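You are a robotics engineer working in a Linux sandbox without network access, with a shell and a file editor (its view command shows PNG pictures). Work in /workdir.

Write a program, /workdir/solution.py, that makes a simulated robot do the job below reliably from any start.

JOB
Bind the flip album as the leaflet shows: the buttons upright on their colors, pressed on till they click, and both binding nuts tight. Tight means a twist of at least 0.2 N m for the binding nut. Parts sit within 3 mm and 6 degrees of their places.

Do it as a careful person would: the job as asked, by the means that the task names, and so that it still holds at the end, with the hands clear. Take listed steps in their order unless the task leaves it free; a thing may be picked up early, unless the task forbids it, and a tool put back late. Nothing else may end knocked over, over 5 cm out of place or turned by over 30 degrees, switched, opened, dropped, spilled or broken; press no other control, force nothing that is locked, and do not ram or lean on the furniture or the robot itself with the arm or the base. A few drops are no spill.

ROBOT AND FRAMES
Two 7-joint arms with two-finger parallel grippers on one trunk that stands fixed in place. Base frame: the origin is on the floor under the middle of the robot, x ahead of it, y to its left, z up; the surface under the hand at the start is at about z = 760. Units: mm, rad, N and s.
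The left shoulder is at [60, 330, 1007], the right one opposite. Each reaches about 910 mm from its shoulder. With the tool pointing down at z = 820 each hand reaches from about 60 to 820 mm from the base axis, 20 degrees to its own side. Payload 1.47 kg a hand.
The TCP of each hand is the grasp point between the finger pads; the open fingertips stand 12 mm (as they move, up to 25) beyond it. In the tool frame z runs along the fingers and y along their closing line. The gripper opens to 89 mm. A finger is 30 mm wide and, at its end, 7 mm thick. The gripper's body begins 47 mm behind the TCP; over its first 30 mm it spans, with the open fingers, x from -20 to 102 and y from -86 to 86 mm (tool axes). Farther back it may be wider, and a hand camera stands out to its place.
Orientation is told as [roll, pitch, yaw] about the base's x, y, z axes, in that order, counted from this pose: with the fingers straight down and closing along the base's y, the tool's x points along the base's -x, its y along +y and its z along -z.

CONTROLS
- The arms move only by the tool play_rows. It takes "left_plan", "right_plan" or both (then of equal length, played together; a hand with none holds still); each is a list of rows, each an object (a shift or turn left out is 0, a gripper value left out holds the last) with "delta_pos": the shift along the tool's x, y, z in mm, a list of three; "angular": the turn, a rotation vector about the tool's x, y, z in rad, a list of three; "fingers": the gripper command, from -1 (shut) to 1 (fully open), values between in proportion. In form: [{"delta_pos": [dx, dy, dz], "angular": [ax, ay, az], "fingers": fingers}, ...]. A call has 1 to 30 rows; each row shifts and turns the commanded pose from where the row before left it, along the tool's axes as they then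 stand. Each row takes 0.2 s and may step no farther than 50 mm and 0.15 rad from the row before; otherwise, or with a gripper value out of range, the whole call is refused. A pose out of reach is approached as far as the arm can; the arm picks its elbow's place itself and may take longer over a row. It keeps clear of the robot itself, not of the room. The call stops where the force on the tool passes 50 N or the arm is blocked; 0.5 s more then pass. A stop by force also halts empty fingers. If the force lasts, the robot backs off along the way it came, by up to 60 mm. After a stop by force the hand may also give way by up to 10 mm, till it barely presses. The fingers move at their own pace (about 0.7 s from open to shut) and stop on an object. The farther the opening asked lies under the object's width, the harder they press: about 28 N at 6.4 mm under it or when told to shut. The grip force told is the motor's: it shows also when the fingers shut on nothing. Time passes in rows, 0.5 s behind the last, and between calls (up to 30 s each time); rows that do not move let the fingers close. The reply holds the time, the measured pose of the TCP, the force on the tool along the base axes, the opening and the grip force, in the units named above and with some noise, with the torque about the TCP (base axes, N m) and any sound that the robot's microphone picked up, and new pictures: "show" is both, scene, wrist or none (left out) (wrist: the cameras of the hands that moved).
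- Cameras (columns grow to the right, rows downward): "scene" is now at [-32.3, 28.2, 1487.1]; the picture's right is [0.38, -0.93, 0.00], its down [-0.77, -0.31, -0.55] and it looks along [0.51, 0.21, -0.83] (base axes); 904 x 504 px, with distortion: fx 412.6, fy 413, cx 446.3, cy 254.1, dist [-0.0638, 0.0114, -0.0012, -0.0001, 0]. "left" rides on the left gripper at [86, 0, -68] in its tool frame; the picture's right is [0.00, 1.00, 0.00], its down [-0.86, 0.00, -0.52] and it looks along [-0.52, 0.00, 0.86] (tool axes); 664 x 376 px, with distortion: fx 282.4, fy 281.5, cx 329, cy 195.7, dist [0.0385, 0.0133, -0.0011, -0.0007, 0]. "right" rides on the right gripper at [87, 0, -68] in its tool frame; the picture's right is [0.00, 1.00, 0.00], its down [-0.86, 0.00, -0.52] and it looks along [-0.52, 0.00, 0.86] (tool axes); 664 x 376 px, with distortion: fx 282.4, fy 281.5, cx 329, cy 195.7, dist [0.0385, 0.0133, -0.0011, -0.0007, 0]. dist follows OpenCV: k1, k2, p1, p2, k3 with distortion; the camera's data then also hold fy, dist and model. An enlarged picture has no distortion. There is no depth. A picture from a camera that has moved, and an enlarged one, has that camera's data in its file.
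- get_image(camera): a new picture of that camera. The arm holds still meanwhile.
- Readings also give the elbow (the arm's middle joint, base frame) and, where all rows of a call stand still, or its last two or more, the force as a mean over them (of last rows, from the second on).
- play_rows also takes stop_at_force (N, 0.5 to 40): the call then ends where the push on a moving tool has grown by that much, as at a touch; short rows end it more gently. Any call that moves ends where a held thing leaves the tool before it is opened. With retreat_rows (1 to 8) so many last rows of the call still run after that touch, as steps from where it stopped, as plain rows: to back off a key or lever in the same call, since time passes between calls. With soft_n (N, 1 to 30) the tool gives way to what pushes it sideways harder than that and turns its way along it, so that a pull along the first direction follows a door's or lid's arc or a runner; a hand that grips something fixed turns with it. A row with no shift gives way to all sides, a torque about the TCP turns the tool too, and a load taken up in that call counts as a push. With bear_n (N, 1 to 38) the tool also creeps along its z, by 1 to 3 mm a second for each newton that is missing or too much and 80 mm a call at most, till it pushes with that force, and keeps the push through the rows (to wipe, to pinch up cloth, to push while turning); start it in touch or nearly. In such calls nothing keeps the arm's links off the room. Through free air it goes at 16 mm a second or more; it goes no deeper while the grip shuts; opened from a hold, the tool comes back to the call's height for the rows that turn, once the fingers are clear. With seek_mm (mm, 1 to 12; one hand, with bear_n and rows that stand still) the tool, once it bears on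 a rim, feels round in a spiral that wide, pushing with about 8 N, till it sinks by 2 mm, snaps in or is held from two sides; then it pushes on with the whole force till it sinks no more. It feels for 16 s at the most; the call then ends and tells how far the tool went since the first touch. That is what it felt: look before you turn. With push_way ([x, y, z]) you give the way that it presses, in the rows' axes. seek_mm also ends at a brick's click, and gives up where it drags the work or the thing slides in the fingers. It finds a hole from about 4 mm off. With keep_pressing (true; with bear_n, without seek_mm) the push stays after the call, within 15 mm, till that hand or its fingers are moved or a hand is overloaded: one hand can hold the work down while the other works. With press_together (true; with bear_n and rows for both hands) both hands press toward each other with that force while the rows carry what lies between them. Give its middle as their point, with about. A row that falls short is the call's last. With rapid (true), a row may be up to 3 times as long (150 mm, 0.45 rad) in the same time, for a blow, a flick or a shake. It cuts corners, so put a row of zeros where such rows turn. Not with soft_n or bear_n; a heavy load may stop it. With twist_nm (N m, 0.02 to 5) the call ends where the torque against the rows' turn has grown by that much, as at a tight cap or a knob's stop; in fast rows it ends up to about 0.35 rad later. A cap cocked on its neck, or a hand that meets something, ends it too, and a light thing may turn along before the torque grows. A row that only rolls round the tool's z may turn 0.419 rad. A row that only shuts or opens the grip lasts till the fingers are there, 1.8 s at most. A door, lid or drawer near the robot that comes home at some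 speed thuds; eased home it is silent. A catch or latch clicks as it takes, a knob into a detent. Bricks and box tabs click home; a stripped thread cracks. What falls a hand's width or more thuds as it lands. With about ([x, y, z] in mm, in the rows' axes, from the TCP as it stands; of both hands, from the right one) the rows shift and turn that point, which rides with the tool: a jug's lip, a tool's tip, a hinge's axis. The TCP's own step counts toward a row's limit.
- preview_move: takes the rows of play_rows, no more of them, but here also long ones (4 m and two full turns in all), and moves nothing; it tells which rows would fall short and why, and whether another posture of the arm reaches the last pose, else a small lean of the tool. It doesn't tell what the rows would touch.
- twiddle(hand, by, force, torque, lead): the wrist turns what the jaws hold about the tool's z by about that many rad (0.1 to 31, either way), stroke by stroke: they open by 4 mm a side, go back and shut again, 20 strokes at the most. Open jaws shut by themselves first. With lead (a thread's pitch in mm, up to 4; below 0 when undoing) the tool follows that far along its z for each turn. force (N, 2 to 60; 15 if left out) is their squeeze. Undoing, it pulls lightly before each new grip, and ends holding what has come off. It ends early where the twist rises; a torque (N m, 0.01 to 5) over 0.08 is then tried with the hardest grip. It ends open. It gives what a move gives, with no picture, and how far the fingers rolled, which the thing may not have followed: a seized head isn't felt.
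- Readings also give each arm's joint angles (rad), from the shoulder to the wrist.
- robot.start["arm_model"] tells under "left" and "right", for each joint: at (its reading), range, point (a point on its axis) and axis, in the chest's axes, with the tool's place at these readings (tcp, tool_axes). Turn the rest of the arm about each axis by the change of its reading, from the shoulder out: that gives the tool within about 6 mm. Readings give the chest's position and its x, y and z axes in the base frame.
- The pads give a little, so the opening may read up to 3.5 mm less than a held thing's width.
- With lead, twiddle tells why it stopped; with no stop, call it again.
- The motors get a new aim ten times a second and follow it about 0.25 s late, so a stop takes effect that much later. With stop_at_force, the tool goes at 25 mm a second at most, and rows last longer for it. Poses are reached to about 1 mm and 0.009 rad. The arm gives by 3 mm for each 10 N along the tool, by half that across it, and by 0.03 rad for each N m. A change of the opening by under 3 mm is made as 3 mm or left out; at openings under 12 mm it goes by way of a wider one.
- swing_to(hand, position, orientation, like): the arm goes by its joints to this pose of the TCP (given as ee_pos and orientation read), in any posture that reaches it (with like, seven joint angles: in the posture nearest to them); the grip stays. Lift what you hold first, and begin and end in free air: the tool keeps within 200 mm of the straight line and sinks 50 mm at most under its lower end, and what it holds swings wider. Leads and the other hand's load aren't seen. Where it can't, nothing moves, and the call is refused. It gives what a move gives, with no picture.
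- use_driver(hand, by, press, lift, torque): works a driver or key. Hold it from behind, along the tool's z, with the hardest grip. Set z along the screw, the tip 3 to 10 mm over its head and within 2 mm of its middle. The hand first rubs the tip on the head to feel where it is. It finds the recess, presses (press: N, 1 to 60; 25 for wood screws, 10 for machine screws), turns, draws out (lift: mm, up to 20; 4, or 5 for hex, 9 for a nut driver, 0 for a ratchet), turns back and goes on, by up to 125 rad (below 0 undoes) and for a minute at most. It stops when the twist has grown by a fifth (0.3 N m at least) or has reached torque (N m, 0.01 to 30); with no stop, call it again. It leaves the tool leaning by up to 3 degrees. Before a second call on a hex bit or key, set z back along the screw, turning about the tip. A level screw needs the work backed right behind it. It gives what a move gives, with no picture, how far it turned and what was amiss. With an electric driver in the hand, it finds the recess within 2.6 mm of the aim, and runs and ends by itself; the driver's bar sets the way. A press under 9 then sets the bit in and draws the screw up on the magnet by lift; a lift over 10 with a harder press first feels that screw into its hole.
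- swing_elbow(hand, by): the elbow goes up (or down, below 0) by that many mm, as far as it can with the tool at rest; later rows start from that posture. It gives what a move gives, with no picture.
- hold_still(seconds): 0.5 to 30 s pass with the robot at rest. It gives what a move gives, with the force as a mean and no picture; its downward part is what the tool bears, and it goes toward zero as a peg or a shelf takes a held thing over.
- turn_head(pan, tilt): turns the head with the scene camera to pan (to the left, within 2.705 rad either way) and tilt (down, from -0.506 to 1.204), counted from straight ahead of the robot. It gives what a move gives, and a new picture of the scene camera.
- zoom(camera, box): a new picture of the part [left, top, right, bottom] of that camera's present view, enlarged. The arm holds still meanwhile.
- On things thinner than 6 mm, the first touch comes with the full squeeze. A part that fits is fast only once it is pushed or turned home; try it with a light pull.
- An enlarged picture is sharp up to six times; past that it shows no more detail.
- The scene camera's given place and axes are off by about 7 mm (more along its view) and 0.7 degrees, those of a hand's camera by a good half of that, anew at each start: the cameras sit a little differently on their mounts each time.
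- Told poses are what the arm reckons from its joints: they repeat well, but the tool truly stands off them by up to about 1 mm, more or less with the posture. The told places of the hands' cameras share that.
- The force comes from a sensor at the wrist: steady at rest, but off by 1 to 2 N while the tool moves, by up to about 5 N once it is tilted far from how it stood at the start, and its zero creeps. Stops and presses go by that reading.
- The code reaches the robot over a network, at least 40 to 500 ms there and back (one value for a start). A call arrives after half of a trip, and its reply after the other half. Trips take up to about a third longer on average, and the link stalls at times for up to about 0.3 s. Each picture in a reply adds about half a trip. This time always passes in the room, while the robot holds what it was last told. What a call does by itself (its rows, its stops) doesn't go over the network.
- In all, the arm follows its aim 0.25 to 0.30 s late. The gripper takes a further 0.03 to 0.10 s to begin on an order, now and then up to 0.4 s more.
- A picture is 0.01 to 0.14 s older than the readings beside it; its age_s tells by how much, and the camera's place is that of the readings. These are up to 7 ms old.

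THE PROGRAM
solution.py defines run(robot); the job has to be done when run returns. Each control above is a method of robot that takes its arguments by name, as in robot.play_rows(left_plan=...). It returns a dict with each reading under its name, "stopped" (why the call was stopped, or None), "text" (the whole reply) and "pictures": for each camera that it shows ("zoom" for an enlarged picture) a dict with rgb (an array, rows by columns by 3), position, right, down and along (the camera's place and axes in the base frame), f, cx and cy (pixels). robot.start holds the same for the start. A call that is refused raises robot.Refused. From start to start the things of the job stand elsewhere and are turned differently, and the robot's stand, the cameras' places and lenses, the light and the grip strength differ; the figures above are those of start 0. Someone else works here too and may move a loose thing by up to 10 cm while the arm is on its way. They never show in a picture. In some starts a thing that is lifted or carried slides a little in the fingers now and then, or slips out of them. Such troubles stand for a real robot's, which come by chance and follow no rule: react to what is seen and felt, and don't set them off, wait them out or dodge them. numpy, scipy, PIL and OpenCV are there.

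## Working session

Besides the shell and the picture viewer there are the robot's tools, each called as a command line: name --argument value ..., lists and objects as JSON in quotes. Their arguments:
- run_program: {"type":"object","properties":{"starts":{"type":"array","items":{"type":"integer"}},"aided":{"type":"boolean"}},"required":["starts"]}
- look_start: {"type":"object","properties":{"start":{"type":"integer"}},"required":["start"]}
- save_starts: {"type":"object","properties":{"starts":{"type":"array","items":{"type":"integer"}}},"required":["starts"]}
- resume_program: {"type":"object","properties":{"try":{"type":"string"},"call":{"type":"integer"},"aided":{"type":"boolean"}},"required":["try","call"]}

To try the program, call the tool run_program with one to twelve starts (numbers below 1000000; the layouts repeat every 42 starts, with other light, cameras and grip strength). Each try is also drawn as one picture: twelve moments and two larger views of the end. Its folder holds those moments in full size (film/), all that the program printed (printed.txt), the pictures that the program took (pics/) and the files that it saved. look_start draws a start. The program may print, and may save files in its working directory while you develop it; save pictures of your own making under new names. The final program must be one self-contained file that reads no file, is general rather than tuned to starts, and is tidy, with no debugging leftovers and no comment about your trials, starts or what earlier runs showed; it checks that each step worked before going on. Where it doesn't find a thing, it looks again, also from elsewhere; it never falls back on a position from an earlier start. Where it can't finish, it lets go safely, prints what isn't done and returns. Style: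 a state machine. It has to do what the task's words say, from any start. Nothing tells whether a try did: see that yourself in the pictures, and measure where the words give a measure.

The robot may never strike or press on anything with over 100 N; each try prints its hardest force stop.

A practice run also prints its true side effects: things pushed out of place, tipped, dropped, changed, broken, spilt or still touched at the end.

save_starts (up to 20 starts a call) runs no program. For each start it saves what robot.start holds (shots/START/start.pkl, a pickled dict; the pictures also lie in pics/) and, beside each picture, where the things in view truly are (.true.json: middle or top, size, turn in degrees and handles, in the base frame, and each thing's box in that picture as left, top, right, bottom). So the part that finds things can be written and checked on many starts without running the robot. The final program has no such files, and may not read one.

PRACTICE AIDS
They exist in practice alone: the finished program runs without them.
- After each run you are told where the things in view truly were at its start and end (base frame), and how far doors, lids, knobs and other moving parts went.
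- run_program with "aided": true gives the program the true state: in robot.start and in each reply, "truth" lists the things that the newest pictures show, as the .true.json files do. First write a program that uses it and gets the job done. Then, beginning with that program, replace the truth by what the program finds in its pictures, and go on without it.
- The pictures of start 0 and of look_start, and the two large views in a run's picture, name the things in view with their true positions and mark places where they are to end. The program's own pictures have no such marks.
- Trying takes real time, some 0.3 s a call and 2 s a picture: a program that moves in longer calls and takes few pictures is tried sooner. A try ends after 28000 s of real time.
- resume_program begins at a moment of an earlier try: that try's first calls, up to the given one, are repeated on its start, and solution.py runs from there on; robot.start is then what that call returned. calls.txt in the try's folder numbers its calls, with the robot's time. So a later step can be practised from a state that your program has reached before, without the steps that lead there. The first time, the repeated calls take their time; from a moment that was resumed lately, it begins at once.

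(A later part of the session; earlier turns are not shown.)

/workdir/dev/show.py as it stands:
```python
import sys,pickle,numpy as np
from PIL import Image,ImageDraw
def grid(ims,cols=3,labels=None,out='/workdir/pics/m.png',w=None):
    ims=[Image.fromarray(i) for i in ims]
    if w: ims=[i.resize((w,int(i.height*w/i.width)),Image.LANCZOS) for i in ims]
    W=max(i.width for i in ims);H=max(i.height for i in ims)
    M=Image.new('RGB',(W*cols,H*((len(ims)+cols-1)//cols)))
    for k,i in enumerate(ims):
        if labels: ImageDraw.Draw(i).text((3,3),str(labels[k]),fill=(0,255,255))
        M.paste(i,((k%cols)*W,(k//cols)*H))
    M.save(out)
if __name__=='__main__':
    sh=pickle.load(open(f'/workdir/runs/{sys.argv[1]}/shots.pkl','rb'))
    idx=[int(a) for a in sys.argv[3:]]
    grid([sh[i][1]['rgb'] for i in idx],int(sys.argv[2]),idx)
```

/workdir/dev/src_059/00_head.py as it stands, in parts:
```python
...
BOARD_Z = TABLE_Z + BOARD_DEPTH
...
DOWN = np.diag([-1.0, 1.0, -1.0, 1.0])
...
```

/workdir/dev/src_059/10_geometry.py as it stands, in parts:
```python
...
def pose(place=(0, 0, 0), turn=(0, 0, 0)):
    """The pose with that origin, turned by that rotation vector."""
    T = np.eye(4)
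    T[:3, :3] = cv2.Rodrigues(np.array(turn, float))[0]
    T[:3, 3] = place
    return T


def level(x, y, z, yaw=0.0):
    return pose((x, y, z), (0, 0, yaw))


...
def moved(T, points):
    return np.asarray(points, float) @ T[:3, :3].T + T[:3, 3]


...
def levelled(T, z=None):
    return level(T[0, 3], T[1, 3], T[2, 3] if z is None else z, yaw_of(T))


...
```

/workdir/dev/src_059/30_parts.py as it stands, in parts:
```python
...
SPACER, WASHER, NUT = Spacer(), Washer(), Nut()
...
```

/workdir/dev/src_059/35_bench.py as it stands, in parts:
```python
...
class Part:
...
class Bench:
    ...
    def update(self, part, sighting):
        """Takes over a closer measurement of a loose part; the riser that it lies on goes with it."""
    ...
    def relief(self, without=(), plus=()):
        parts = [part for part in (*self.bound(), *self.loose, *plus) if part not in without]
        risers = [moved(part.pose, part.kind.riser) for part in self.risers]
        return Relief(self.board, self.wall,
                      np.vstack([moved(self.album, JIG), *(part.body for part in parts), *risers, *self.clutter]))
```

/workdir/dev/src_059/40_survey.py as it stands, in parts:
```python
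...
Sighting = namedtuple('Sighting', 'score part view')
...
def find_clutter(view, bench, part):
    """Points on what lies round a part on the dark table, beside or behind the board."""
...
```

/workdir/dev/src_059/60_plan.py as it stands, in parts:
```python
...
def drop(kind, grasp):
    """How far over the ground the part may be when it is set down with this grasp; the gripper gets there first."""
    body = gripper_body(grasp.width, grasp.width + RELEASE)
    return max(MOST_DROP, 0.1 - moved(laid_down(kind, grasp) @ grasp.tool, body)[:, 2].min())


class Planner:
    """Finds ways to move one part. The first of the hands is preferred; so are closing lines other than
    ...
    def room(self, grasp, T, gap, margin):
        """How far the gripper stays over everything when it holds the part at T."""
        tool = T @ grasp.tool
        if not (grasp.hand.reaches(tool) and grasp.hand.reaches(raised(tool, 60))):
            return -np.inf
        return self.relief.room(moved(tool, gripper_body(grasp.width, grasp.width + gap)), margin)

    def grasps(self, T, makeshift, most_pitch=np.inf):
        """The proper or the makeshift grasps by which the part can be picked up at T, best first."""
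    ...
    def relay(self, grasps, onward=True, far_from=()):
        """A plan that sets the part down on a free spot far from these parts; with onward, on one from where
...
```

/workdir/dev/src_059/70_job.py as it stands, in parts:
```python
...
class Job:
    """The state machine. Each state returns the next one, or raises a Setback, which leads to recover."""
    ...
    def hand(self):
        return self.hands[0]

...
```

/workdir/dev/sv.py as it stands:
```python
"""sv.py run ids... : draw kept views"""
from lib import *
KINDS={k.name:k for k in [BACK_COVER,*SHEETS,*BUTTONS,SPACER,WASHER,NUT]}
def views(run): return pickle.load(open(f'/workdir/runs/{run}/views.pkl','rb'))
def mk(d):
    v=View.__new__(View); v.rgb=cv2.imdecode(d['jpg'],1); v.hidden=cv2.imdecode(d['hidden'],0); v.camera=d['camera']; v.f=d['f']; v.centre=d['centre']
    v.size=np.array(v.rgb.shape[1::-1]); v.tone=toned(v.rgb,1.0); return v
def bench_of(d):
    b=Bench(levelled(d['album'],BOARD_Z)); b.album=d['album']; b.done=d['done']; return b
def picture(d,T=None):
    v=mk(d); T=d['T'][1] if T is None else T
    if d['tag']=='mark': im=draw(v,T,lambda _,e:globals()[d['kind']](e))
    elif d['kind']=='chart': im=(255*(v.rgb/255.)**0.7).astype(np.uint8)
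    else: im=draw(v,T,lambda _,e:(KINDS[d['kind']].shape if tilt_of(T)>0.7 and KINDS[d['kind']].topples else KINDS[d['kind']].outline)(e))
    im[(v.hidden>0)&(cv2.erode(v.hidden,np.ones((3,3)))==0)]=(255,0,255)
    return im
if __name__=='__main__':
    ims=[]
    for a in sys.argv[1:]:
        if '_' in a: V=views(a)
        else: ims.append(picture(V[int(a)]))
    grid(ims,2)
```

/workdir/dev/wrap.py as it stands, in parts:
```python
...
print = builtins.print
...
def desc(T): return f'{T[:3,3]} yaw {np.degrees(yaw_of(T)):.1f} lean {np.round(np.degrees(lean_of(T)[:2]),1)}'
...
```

```bash
cd /workdir && cat src/50_hand.py
```

```text
# ---------------------------------------------------------------- the robot

def fingertip(opening):
    """How far the fingertips stand beyond the TCP."""
    return np.sqrt(55 ** 2 - (opening / 2 - 9) ** 2) - 30.04


def finger_command(opening):
    return float(np.clip(2 * opening / FULL_OPENING - 1, -1, 1))


def finger_outline(opening):
    """The fingers' edges that the hand camera sees, in the tool frame."""
    z, edges = fingertip(opening) - 0.18 * ((opening - 20) / 69) ** 2, []
    for s in (-1, 1):
        y = s * (opening / 2 + 0.06)
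        edges += [line((14.6, y + s * 2.5, z - 0.33), (14.6, y + s * 6, z - 0.33), 0.5),
                  line((16, y + s * 6.85, z - 3), (16, y + s * 6.85, z - 13), 0.7),
                  line((-11, y, z - 0.53), (11, y, z - 0.53), 1.0),
                  line((-14.86, y, z - 6), (-14.86, y, z - 32), 1.0),
                  line((7.66, y + s * 13.87, z - 5.19), (7.66, y + s * 13.87, z - 14.19), 0.7),
                  line((7.66, y + s * 8, z - 3.19), (7.66, y + s * 10.5, z - 3.19), 0.4)]
    return joined(*edges)


@lru_cache(None)
def gripper_body(width, opening):
    """Points on the gripper's underside, in the tool frame, as it goes from opening to width."""
    z, inner, outer = fingertip(width), width / 2, opening / 2
    side = np.vstack([
        lattice(span(-15.5, 15.5, 2.5), span(inner + 0.5, outer + 6.8, 2.5), [z]),
        lattice([-15.5, 15.5], [inner + 0.5, outer + 6.8], span(z - 4, z - 40, 4)),
        lattice([-15.5, 15.5], span(inner + 0.5, outer + 20, 5), span(z - 44, -47, 5)),
        lattice(span(-8, 8, 4), [outer + 10.5, outer + 14], [z - 5]),
        *(lattice(span(-15, 15, 5), span(outer + near, outer + far, 5), [z - rise])
          for near, far, rise in ((0, 20, 41), (20, 32, 50), (32, 53, 60)))])
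    return np.vstack([side, side * (1, -1, 1), lattice(span(-28, 28, 6), span(-54, 54, 6), [-47]),
                      lattice(span(30, 104, 6), span(-30, 30, 6), [-55]),
                      lattice([-50, 50, 104], [-50, 50], [-100]), lattice([-60], span(-45, 45, 10), span(-100, -320, 12))])


def tool_at(place, yaw, lean=(0, 0, 0)):
    return pose(place, lean) @ level(0, 0, 0, yaw) @ DOWN


def heading(tool):
    return yaw_of(tool @ DOWN)


def tool_tilt(tools):
    return np.arccos(np.clip(-tools[..., 2, 2], -1, 1))


def screwing(tool, axis, by, step):
    """The tool's poses as it turns a nut down an upright post through this point."""
    return [raised(turned(tool, axis, -turn * UP), -turn * THREAD_PITCH / (2 * np.pi)) for turn in span(0, by, step)[1:]]


class Link:
    """The robot's controls; keeps the latest readings and the sounds heard."""

    def __init__(self, robot):
        self.robot, self.now = robot, dict(robot.start)
        self.lenses = dict(robot.start['pictures'])
        self.heard = ''

    def call(self, control, **arguments):
        try:
            reply = getattr(self.robot, control)(**arguments)
        except self.robot.Refused as refusal:
            raise Setback(f'{control} was refused: {refusal}') from refusal
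        self.now.update(reply)
        self.heard += str(reply.get('heard') or '')
        return reply

    def zoom(self, camera, camera_pose, points):
        """An enlarged picture of the part of a camera's view that holds these points."""
        lens = self.lenses[camera]
        size = np.array(lens['rgb'].shape[1::-1])
        d = moved(np.linalg.inv(camera_pose), points)
        ray = np.clip(d[:, :2] / np.maximum(d[:, 2:], 1.0), -1.5, 1.5)
        uv = ray * (1 + lens['dist'][0] * (ray * ray).sum(1, keepdims=True)) * lens['f'] + (lens['cx'], lens['cy'])
        extent = size * np.clip((np.ptp(uv, axis=0) / size).max(), 1 / 6, 1)
        corner = np.clip((uv.min(0) + uv.max(0) - extent) / 2, 0, size - extent)
        return self.call('zoom', camera=camera, box=[int(v) for v in (*corner, *(corner + extent))])['pictures']['zoom']


Load = namedtuple('Load', 'kind pose width')  # a held part, with its pose in the tool frame


class Hand:
    """One arm with its gripper and camera."""

    def __init__(self, link, name):
        self.link, self.name = link, name
        self.side = 1 if name == 'left' else -1
        self.shoulder = SHOULDER * (1, self.side, 1)
        self.mount = pose(CAMERA_PLACE, (0, -CAMERA_TILT, 0)) @ level(0, 0, 0, np.pi / 2)
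        self.calibrated = False
        self.aim = self.pose    # where the tool should stand, given what it was last told
        self.load = self.lost = None

    def reading(self, name):
        return self.link.now[f'{self.name}_{name}']

    @property
    def pose(self):
        return pose(self.reading('ee_pos'), Rotation.from_euler('xyz', self.reading('orientation')).as_rotvec()) @ DOWN

    @property
    def opening(self):
        return self.reading('gripper_width')

    @property
    def force(self):
        return np.array(self.reading('ft_force'))

    @property
    def push(self):
        return self.force[2]

    @property
    def twist(self):
        return self.reading('torque')[2]

    @property
    def wound(self):
        """Whether the shoulder or the forearm has turned round toward the end of its range."""
        return np.abs(self.reading('joint angles'))[[0, 4]].max() > 2

    @property
    def carried(self):
        return Part(self.load.kind, self.pose @ self.load.pose)

    def body(self, opening=None):
        """Points on the gripper, as it goes to that opening, and on its load, in the tool frame."""
        points = gripper_body(*sorted((round(self.opening), round(opening or self.opening))))
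        return np.vstack([points, moved(self.load.pose, self.load.kind.body[::5])]) if self.load else points

    def fingertips(self):
        """Points on the ends of the fingers."""
        points = self.body()
        return moved(self.pose, points[points[:, 2] > points[:, 2].max() - 1])

    def bearing(self, tool):
        wrist = moved(tool, (0, 0, -WRIST_LENGTH)) - self.shoulder
        return np.arctan2(wrist[1], wrist[0])

    def roll(self, tool):
        """Where the last joint stands in its range at this pose, counted like the yaw."""
        return wrapped(heading(tool) + np.pi - self.bearing(tool))

    def present_roll(self):
        joint = self.side * self.reading('joint angles')[6]
        return joint + wrapped(self.roll(self.pose) - joint)

    def reaches(self, tool):
        wrist = (moved(tool, (0, 0, -WRIST_LENGTH)) - self.shoulder) @ tool[:3, :3]
        return (np.hypot(np.hypot(*wrist[:2]) - SHOULDER_OFFSET, wrist[2]) <= ARM_LENGTH
                and np.linalg.norm(wrist) >= FOLDED_LENGTH and abs(self.roll(tool)) <= MAX_ROLL)

    def at_ease(self, tool):
        """Whether the wrist stays well within its range; it allows a steep lean only toward the side."""
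        roll = abs(self.roll(tool))
        return roll < 2.1 and (roll > 1.45 or tool_tilt(tool) < MOST_TOOL_TILT)

    def rest_pose(self):
        place = PARK * (1, self.side, 1)
        return tool_at(place, np.clip(self.present_roll(), -2, 2) - np.pi + self.bearing(tool_at(place, 0)))

    def way(self, goal, step):
        """Poses on the straight way to goal; the hand turns the way round that its last joint allows."""
        start = self.aim
        turn, sweep = wrapped(heading(goal) - heading(start)), wrapped(self.bearing(goal) - self.bearing(start))
        if abs(turn - sweep) > 0.3:
            turn = self.roll(goal) - self.present_roll() + sweep
        shift, lean = goal[:3, 3] - start[:3, 3], lean_of(start @ DOWN)
        tip = lean_of(goal @ DOWN) - lean
        n = int(max(np.linalg.norm(shift) / step, (abs(turn) + np.linalg.norm(tip)) / 0.14)) + 1
        return [tool_at(start[:3, 3] + t * shift, heading(start) + t * turn, lean + t * tip)
                for t in np.arange(1, n + 1) / n]

    def play(self, poses, opening=None, **limit):
        """Moves through the poses, or up to a limit of the force; returns whether it met that."""
        rows, last = [], self.aim
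        for goal in poses:
            jump = goal[:3, 3] - last[:3, 3]
            for share in np.linspace(1, 0, int(np.linalg.norm(jump) / 45) + 2)[1:]:
                reached = shifted(goal, -share * jump)
                step, last = np.linalg.inv(last) @ reached, reached
                rows.append({'delta_pos': step[:3, 3].tolist(), 'angular': turn_of(step).tolist()})
        if opening is not None:
            rows[0]['fingers'] = finger_command(opening)
        for first in range(0, len(rows), 30):
            stopped = self.link.call('play_rows', **{f'{self.name}_plan': rows[first:first + 30]}, **limit)['stopped']
            self.aim = self.pose
            if self.load and not self.holds(self.load.width):
                self.lost, self.load = self.carried, None
                raise Setback(f'the {self.lost.kind.name} slipped out of the fingers')
            if stopped and limit and 'force' in stopped:
                return True
            if stopped:
                raise Setback(stopped)
        miss = np.linalg.inv(last) @ self.pose
        if np.linalg.norm(miss[:3, 3]) > 15:
            raise Setback(f'the {self.name} arm fell short')
        if np.linalg.norm(miss[:3, 3]) < 2.5 and np.linalg.norm(turn_of(miss)) < 0.02:
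            self.aim = last @ pose(0.4 * miss[:3, 3], 0.3 * turn_of(miss))
        return False

    def go(self, goal, step=25.0, **limit):
        return self.play(self.way(goal, step), **limit)

    def travel(self, goal, relief, opening=None):
        """Goes over everything in the way, and ends at goal or as far over it as keeps it clear."""
        if self.reading('joint angles')[1] < LOW_ELBOW and not self.wound:
            self.link.call('swing_elbow', hand=self.name, by=200)
        body = self.body(opening)
        poses = [shifted(T, -relief.board[:3, 0] * relief.overreach(moved(T, body)))
                 for T in (self.aim, *self.way(goal, 25.0))]
        lifts = [max(0, CLEARANCE - relief.room(points, 8), LOWEST_TRAVEL - points[:, 2].min())
                 for points in (moved(T, body) for T in poses)]
        lifts = np.array(lifts) + [T[2, 3] for T in poses]
        ridge = np.minimum(np.maximum.accumulate(lifts), np.maximum.accumulate(lifts[::-1])[::-1])
        heights = [*maximum_filter1d(ridge, 3), ridge[-1]]  # it is up a step early, and stays up a step longer
        self.play([raised(T, z - T[2, 3]) for T, z in zip([*poses, poses[-1]], heights)], opening)

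    def straighten(self):
        """Swings to the place of rest from near by, into the posture from which the arm reaches out best."""
        rest = self.rest_pose()
        if np.linalg.norm(self.pose[:3, 3] - rest[:3, 3]) > 150:
            raise Setback(f'the {self.name} arm does not get to its place of rest')
        with suppress(Setback):
            self.link.call('swing_to', hand=self.name, position=rest[:3, 3].tolist(), orientation=[0, 0, float(heading(rest))],
                           like=[*POSTURE, float(self.side * self.roll(rest))])
        self.aim = self.pose

    def approach(self, goal, up, heights, touch=TOUCH):
        """Comes down along up toward goal, righting itself at each of these heights, till it touches
        something. Returns the height at which it ends."""
        free = self.push
        for height in heights:
            ahead = (self.pose[:3, 3] - goal[:3, 3]) @ up - height
            touched = self.go(shifted(goal, height * up), np.clip(ahead / 8, 0.7, 5.0), stop_at_force=touch)
            if touched or self.push - free > touch / 2:
                break
        return (self.pose[:3, 3] - goal[:3, 3]) @ up

    def coax(self, free):
        """Presses lightly on what the load has caught on, and gives way to the side to which that pushes it,
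        till the force is back at free. Returns how far it has given way."""
        start = goal = raised(self.aim, GIVE * (self.push - free[2] - TOUCH - 1))
        for _ in range(5):
            self.go(goal, 1.0)
            force = self.force - free
            if force[2] < 1:
                break
            goal = shifted(goal, force * (1, 1, 0) * 0.6 / max(0.6, np.hypot(*force[:2])))
        return goal[:3, 3] - start[:3, 3]

    def ease(self, free=0.0):
        """Backs off till the push is no longer much over free."""
        for _ in range(3):
            if self.push - free > TOUCH:
                self.go(raised(self.aim, GIVE * (self.push - free - 1)))

    def grip(self, opening):
        self.link.call('play_rows', **{f'{self.name}_plan': [{'fingers': finger_command(opening)}]})

    def twiddle(self, by):
        """Turns a nut down stroke by stroke, by so many rad or till it meets its seat."""
        self.link.call('twiddle', hand=self.name, by=by, torque=0.08, lead=THREAD_PITCH)
        self.aim = self.pose

    def wrench(self, axis, width):
        """Turns a nut with the hardest grip, a little at a time, till it resists enough or turns out to run
        free. Returns the greatest twist felt."""
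        free, twists = self.twist, [0.0]
        self.grip(0)
        for tool in screwing(self.aim, axis, 1.5, 0.08) if self.holds(width) else ():
            self.play([tool])
            twists.append(self.twist - free)
            if twists[-1] > NUT_TWIST or (len(twists) > 4 and max(twists) < 0.05):
                break
        return max(twists)

    def holds(self, width):
        return width - 4 < self.opening < width + 4

    def release(self):
        """Lets go of the load, and returns it as it lies."""
        part, width = self.carried, self.load.width
        self.load = None
        self.grip(width + RELEASE)
        return part

    def sighting_poses(self, tools, points, room):
        """Those of the tool's poses at which the camera sees these points with so much room past the hand."""
        body = cKDTree(self.body())
        for tool in tools:
            ahead = moved(np.linalg.inv(tool @ self.mount), points)
            rays = moved(self.mount, np.linspace(0.3 * ahead, ahead, 40))
            if np.all(np.abs(ahead[:, :2]) < np.multiply((1.0, 0.55), ahead[:, 2:])) and body.query(rays)[0].min() > room:
                yield tool

    def view(self, points, margin):
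        """An enlarged picture of these points, with a margin round them."""
        corners = np.vstack([points + side for side in ring(margin, 8)])
        picture = self.link.zoom(self.name, self.pose @ self.mount, corners)
        return View(picture, self.pose @ self.mount)

    def view_past(self, points, margin):
        """The same of things beyond the fingers: what those hide is left out."""
        view, y, z = self.view(points, margin), self.opening / 2, fingertip(self.opening)
        finger = np.vstack([lattice([-15.5, 16.5], [y, y + 7.5], [z, z - 50]), lattice([-8, 8], [y + 15], [z - 3, z - 50])])
        for side in (-1, 1):
            view.hide(moved(self.pose, finger * (1, side, 1)))
        return view

    def calibrate(self):
        """Finds how the camera truly sits on the hand from the look of the fingers."""
        views = []
        for opening in (FULL_OPENING, 50, 20):
            self.grip(opening)
            outline = finger_outline(self.opening)
            views.append(self.view(moved(self.pose, outline[0]), 12))
            views[-1].outline, views[-1].camera = outline, self.mount
        seen, score = refine(views, lambda view, _: view.outline, np.eye(4), (4, 4, 4, 0.005, 0.005, 0.005),
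                             (8, 7, 6, 4, 2.5, 1.5, 0.8, 0.5))
        if score < 0.6:
            raise Setback(f'the {self.name} camera does not show its fingers clearly')
        self.mount, self.calibrated = np.linalg.inv(seen) @ self.mount, True
```

```bash
cd /workdir/dev && cat nw.py; head -18 lib.py; python - <<'E'
from sv import *
V=views('059_start129')
d=V[66]
for t in d['truth']: print(t)
print(d['album'], d['done'])
E
```

```text
from p0 import *
def world(f):
    d=pickle.load(open(f,'rb')); job=Job(R); job.link.now.update(d['now'])
    job.bench=b=Bench(d['board']); b.album=d['album']; b.done=d['done']; b.wall=WALL_X
    b.loose=[Part(KINDS[n],T) for n,T in d['loose']]
    for n,T in d['risers']:
        b.risers.append(next((p for p in b.loose if p.kind.name==n and np.allclose(p.pose,T)),Part(KINDS[n],T)))
    n,T=d['part'][0]; return job,Part(KINDS[n],T)
def chain(job,part):
    b=job.bench; k=part.kind; out=f'{k.name} {(np.linalg.inv(b.board)@part.pose)[:3,3].round()} t{np.degrees(tilt_of(part.pose)):.0f}'
    for n in range(5):
        b.loose.append(part); part.seen_by=list(job.hands)
        t0=time.time(); plan=next(filter(None,job.plans([part])),None); dt=time.time()-t0
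        b.loose.remove(part)
        if plan is None: out+=f' NONE({dt:.0f}s)'; break
        if plan.part is not part:
            out+=f'\n     OTHER {plan.part.kind.name}'; plan.part.pose=at_rest(plan.part.kind,plan.goal); continue
        g=plan.grasp; h=b.relief().room(moved(plan.goal,k.body)); tool=part.pose@g.tool
        out+=f'\n     {plan.way} {g.hand.name[0]}[w{g.width:.0f} gap {g.gap} tip{moved(g.tool,(0,0,fingertip(g.width))).round(1)} roll {g.hand.roll(tool):.1f} tooltilt {np.degrees(tool_tilt(tool)):.0f}>{np.degrees(tool_tilt(plan.goal@g.tool)):.0f} part {np.degrees(tilt_of(plan.goal)):.0f} h {h:.1f} {(np.linalg.inv(b.board)@plan.goal)[:3,3].round()} {dt:.0f}s]'
        if plan.way=='bind': break
        part=Part(k,at_rest(k,raised(plan.goal,-h)) if plan.way=='relay' else plan.goal)
    return out
if __name__=='__main__':
    for f in sys.argv[2:][int(sys.argv[1])::2]:
        print(f,chain(*world(f'/workdir/runs/{f}.pkl')),flush=True)
import sys,pickle,glob,time; sys.path.insert(0,'/workdir/dev')
import numpy as np, cv2
from scipy.spatial.transform import Rotation
from scipy import ndimage
from show import grid
np.set_printoptions(precision=2,suppress=True,linewidth=200)
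FAINTEST_EDGE=0.8; FAIR_EDGE=3.0; CLEAR_EDGE=5.0
for f in sorted(glob.glob('/workdir/src/[0-9]*.py')): exec(compile(open(f).read(),f,'exec'))
def load(run,name='shots'): return pickle.load(open(f'/workdir/runs/{run}/{name}.pkl','rb'))
def draw(view,T,outline,im=None,col=(0,255,255),gam=0.7):
    im=(255*(view.rgb/255.)**gam).astype(np.uint8) if im is None else im
    P,_=outline(view,moved(np.linalg.inv(T),view.camera[:3,3]))
    for u,v in view.project(moved(T,P)):
        if abs(u)<1e4 and abs(v)<1e4: cv2.circle(im,(int(u*16),int(v*16)),14,col,-1,cv2.LINE_AA,4)
    return im
def desc(T): return f'{T[:3,3]} yaw {np.degrees(yaw_of(T)):.1f} lean {np.degrees(lean_of(T)[:2])}'
_t=np.arcsin(0.5175)
MOUNT0=pose((86.55,0,-67.5)); MOUNT0[:3,:3]=np.array([[0,1,0],[-np.cos(_t),0,-np.sin(_t)],[-np.sin(_t),0,np.cos(_t)]]).T
{'name': 'spacer strip', 'centre': [445.0, 231.0, 815.0], 'size': [112.0, 14.0, 6.0], 'yaw': -90.0, 'tilt': 0, 'foot_top_z': [812.0, 818.0]}
{'name': 'green album page', 'centre': [425.0, 230.0, 791.0], 'size': [120.0, 58.0, 8.0], 'yaw': -90.0, 'tilt': 0, 'foot_top_z': [787.0, 795.0]}
{'name': 'spacer strip', 'centre': [445.0, 230.0, 799.0], 'size': [112.0, 14.0, 6.0], 'yaw': -90.0, 'tilt': 0, 'foot_top_z': [796.0, 802.0]}
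{'name': 'cream album page', 'centre': [425.0, 230.0, 799.0], 'size': [120.0, 58.0, 8.0], 'yaw': -90.0, 'tilt': 0, 'foot_top_z': [795.0, 802.0]}
{'name': 'spacer strip', 'centre': [445.0, 231.0, 784.0], 'size': [112.0, 14.0, 6.0], 'yaw': -90.0, 'tilt': 0, 'foot_top_z': [781.0, 787.0]}
{'name': 'purple album page', 'centre': [425.0, 231.0, 806.0], 'size': [120.0, 58.0, 8.0], 'yaw': -90.0, 'tilt': 0, 'foot_top_z': [802.0, 810.0]}
{'name': 'spacer strip', 'centre': [445.0, 230.0, 792.0], 'size': [112.0, 14.0, 6.0], 'yaw': -90.0, 'tilt': 0, 'foot_top_z': [789.0, 795.0]}
{'name': 'orange album page', 'centre': [425.0, 230.0, 814.0], 'size': [120.0, 58.0, 8.0], 'yaw': -90.0, 'tilt': 0, 'foot_top_z': [810.0, 818.0]}
{'name': 'spacer strip', 'centre': [445.0, 230.0, 807.0], 'size': [112.0, 14.0, 6.0], 'yaw': -90.0, 'tilt': 0, 'foot_top_z': [804.0, 810.0]}
{'name': 'album front cover', 'centre': [424.0, 231.0, 822.0], 'size': [120.0, 58.0, 7.0], 'yaw': -90.0, 'tilt': 0, 'foot_top_z': [818.0, 825.0]}
{'name': 'washer', 'centre': [345.0, 260.0, 776.0], 'size': [17.0, 17.0, 4.0], 'yaw': -90.0, 'tilt': 0, 'foot_top_z': [774.0, 778.0]}
{'name': 'washer', 'centre': [345.0, 200.0, 776.0], 'size': [17.0, 17.0, 4.0], 'yaw': -90.0, 'tilt': 0, 'foot_top_z': [774.0, 778.0]}
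{'name': 'pumpkin button', 'centre': [411.0, 273.0, 826.0], 'size': [22.0, 22.0, 10.0], 'yaw': -90.0, 'tilt': 0, 'foot_top_z': [821.0, 831.0]}
{'name': 'ghost button', 'centre': [411.0, 245.0, 826.0], 'size': [22.0, 22.0, 10.0], 'yaw': -90.0, 'tilt': 0, 'foot_top_z': [821.0, 831.0]}
{'name': 'cat button', 'centre': [548.0, 250.0, 768.0], 'size': [22.0, 22.0, 10.0], 'yaw': -13.0, 'tilt': 22, 'foot_top_z': [759.0, 778.0]}
{'name': 'bat button', 'centre': [505.0, 271.0, 771.0], 'size': [22.0, 22.0, 10.0], 'yaw': 57.0, 'tilt': 0, 'foot_top_z': [766.0, 776.0]}
[[  1.     0.     0.   424.83]
 [ -0.     1.     0.   230.71]
 [  0.     0.     1.   781.66]
 [  0.     0.     0.     1.  ]] 12
```

```bash
cd /workdir/dev && cat p0.py | head -30; cat > q1.py <<'E'
from nw import *
from sv import views, mk
V=views('059_start129')
def scene(i, clutter=True):
    d=V[i]; job=Job(R)
    job.bench=b=Bench(levelled(d['album'],BOARD_Z)); b.album=d['album']; b.done=d['done']
    b.loose=[Part(KINDS['bat button'],level(505,271,776)),Part(NUT,level(505.5,230,784)),Part(NUT,level(548,368,778)),Part(WASHER,level(345,260,778)),Part(WASHER,level(345,200,778))]
    view=mk(d); part=Part(KINDS['cat button'],d['T'][1]); b.loose.append(part)
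    b.update(part,Sighting(1,part,view))
    c=find_clutter(view,b,part)
    if clutter: b.clutter.append(c)
    return job,part,c
for i in (66,71,76,85,91):
  for cl in (True,False):
    job,part,c=scene(i,cl); b=job.bench
    loc=moved(np.linalg.inv(b.board),c) if len(c) else np.zeros((1,3))
    print(i,desc(np.linalg.inv(b.board)@part.pose),'clutter',len(c),loc.min(0),loc.max(0), 'room',b.relief(without=[part]).room(part.body))
    P=Planner(b,job.hands,[],part)
    gs=list(P.grasps(part.pose,False)); print('   proper',len(gs))
    for g in gs[:4]: print('      ',g.hand.name,g.gap,'G',desc(g.tool@DOWN),'tool',desc(part.pose@g.tool@DOWN), 'drop', drop(part.kind,g))
    print('   relay',P.relay(P.grasps(part.pose,False)) is not None)
E
python q1.py
```

```text
from lib import *
class R:
    start=pickle.load(open('/workdir/shots/0/start.pkl','rb'))
KINDS={k.name:k for k in [BACK_COVER,*SHEETS,*BUTTONS,SPACER,WASHER,NUT]}
import os
def setup(s):
    job=Job(R)
    if not os.path.exists(f'/tmp/bench{s}.pkl'):
        vs,B,tr=pickle.load(open(f'/tmp/head{s}.pkl','rb'))
        job.bench=b=Bench(B); L=[]
        for g in sightings(job.head_charts(vs,B),b.wanted(),b.bound()):
            _,part,view=g
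            if len(part.kind.riser):
                b.risers.append(Part(part.kind, view.slid(levelled(part.pose), RISER_Z + part.kind.depth))); b.loose.append(b.risers[-1])
            else: b.loose.append(settled(g,b.relief(),15))
        pickle.dump((B,[(p.kind.name,p.pose) for p in b.loose]),open(f'/tmp/bench{s}.pkl','wb'))
    B,L=pickle.load(open(f'/tmp/bench{s}.pkl','rb'))
    job.bench=b=Bench(B)
    for n,T in L:
        b.loose.append(Part(KINDS[n],T))
        if len(KINDS[n].riser): b.risers.append(b.loose[-1])
    return job
def advance(job,step):
    b=job.bench
    while b.done<step:
        k=b.seat().kind; b.loose.remove(next(p for p in b.loose if p.kind is k)); b.done+=1
if __name__=='__main__':
    for s in (0,1,2,3,5,6,7,9,11,12,13,17):
        job=setup(s); b=job.bench
        print(s,np.round(b.board[:2,3]),' | '.join(f'{p.kind.name[:3]} {np.round(moved(np.linalg.inv(b.board),p.pose[:3,3])).astype(int)} t{np.degrees(tilt_of(p.pose)):.0f}' for p in b.loose if not len(p.kind.riser)).replace('  ',' '))
66 [125.37  19.94   7.07] yaw 78.2 lean [-0.04 21.92] clutter 0 [0. 0. 0.] [0. 0. 0.] room -0.32728360305566184
   proper 0
   relay False
66 [125.37  19.94   7.07] yaw 78.2 lean [-0.04 21.92] clutter 0 [0. 0. 0.] [0. 0. 0.] room -0.32728360305566184
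   proper 0
   relay False
71 [123.02  21.73   7.35] yaw 73.7 lean [ 0.13 26.17] clutter 0 [0. 0. 0.] [0. 0. 0.] room -0.4520681509740143
   proper 4
       left 6 G [-3.31  5.74 18.85] yaw -60.0 lean [-29.77 -17.19] tool [550.39 250.81 793.1 ] yaw 11.8 lean [ 7.82 -7.4 ] drop 3.0
       left 6 G [-4.68  4.68 18.85] yaw -45.0 lean [-24.31 -24.31] tool [550.95 249.2  792.82] yaw 24.9 lean [15.87 -4.69] drop 3.0
       left 6 G [-3.74  6.47 20.09] yaw -60.0 lean [-29.77 -17.19] tool [550.2  250.61 794.57] yaw 11.8 lean [ 7.82 -7.4 ] drop 3.0
       left 6 G [-5.28  5.28 20.09] yaw -45.0 lean [-24.31 -24.31] tool [550.83 248.79 794.26] yaw 24.9 lean [15.87 -4.69] drop 3.0
   relay True
71 [123.02  21.73   7.35] yaw 73.7 lean [ 0.13 26.17] clutter 0 [0. 0. 0.] [0. 0. 0.] room -0.4520681509740143
   proper 4
       left 6 G [-3.31  5.74 18.85] yaw -60.0 lean [-29.77 -17.19] tool [550.39 250.81 793.1 ] yaw 11.8 lean [ 7.82 -7.4 ] drop 3.0
       left 6 G [-4.68  4.68 18.85] yaw -45.0 lean [-24.31 -24.31] tool [550.95 249.2  792.82] yaw 24.9 lean [15.87 -4.69] drop 3.0
       left 6 G [-3.74  6.47 20.09] yaw -60.0 lean [-29.77 -17.19] tool [550.2  250.61 794.57] yaw 11.8 lean [ 7.82 -7.4 ] drop 3.0
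       left 6 G [-5.28  5.28 20.09] yaw -45.0 lean [-24.31 -24.31] tool [550.83 248.79 794.26] yaw 24.9 lean [15.87 -4.69] drop 3.0
   relay True
76 [121.56  28.39   7.58] yaw 67.0 lean [-0.35 40.85] clutter 0 [0. 0. 0.] [0. 0. 0.] room -1.082661825476066
   proper 0
   relay False
76 [121.56  28.39   7.58] yaw 67.0 lean [-0.35 40.85] clutter 0 [0. 0. 0.] [0. 0. 0.] room -1.082661825476066
   proper 0
   relay False
85 [122.73  29.4    7.1 ] yaw 65.6 lean [-0.25 27.09] clutter 0 [0. 0. 0.] [0. 0. 0.] room -0.7440357698667412
   proper 3
       left 6 G [-4.08  4.08 17.61] yaw -45.0 lean [-24.31 -24.31] tool [550.77 258.13 791.25] yaw 17.9 lean [11.25 -5.45] drop 3.0
       left 6 G [-4.68  4.68 18.85] yaw -45.0 lean [-24.31 -24.31] tool [550.63 257.84 792.71] yaw 17.9 lean [11.25 -5.45] drop 3.0
       left 6 G [-5.28  5.28 20.09] yaw -45.0 lean [-24.31 -24.31] tool [550.49 257.55 794.18] yaw 17.9 lean [11.25 -5.45] drop 3.0
   relay True
85 [122.73  29.4    7.1 ] yaw 65.6 lean [-0.25 27.09] clutter 0 [0. 0. 0.] [0. 0. 0.] room -0.7440357698667412
   proper 3
       left 6 G [-4.08  4.08 17.61] yaw -45.0 lean [-24.31 -24.31] tool [550.77 258.13 791.25] yaw 17.9 lean [11.25 -5.45] drop 3.0
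       left 6 G [-4.68  4.68 18.85] yaw -45.0 lean [-24.31 -24.31] tool [550.63 257.84 792.71] yaw 17.9 lean [11.25 -5.45] drop 3.0
       left 6 G [-5.28  5.28 20.09] yaw -45.0 lean [-24.31 -24.31] tool [550.49 257.55 794.18] yaw 17.9 lean [11.25 -5.45] drop 3.0
   relay True
91 [123.51  29.21   7.11] yaw 67.8 lean [-0.19 25.56] clutter 0 [0. 0. 0.] [0. 0. 0.] room -0.598567357293291
   proper 7
       left 12 G [-4.08  4.08 17.61] yaw -45.0 lean [-24.31 -24.31] tool [551.14 257.72 791.3 ] yaw 19.9 lean [12.48 -6.56] drop 3.0
       left 12 G [-4.68  4.68 18.85] yaw -45.0 lean [-24.31 -24.31] tool [550.97 257.4  792.76] yaw 19.9 lean [12.48 -6.56] drop 3.0
       left 12 G [-5.28  5.28 20.09] yaw -45.0 lean [-24.31 -24.31] tool [550.8  257.07 794.21] yaw 19.9 lean [12.48 -6.56] drop 3.0
       left 6 G [-4.08  4.08 17.61] yaw -45.0 lean [-24.31 -24.31] tool [551.14 257.72 791.3 ] yaw 19.9 lean [12.48 -6.56] drop 3.0
   relay True
91 [123.51  29.21   7.11] yaw 67.8 lean [-0.19 25.56] clutter 0 [0. 0. 0.] [0. 0. 0.] room -0.598567357293291
   proper 7
       left 12 G [-4.08  4.08 17.61] yaw -45.0 lean [-24.31 -24.31] tool [551.14 257.72 791.3 ] yaw 19.9 lean [12.48 -6.56] drop 3.0
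       left 12 G [-4.68  4.68 18.85] yaw -45.0 lean [-24.31 -24.31] tool [550.97 257.4  792.76] yaw 19.9 lean [12.48 -6.56] drop 3.0
       left 12 G [-5.28  5.28 20.09] yaw -45.0 lean [-24.31 -24.31] tool [550.8  257.07 794.21] yaw 19.9 lean [12.48 -6.56] drop 3.0
       left 6 G [-4.08  4.08 17.61] yaw -45.0 lean [-24.31 -24.31] tool [551.14 257.72 791.3 ] yaw 19.9 lean [12.48 -6.56] drop 3.0
   relay True
```

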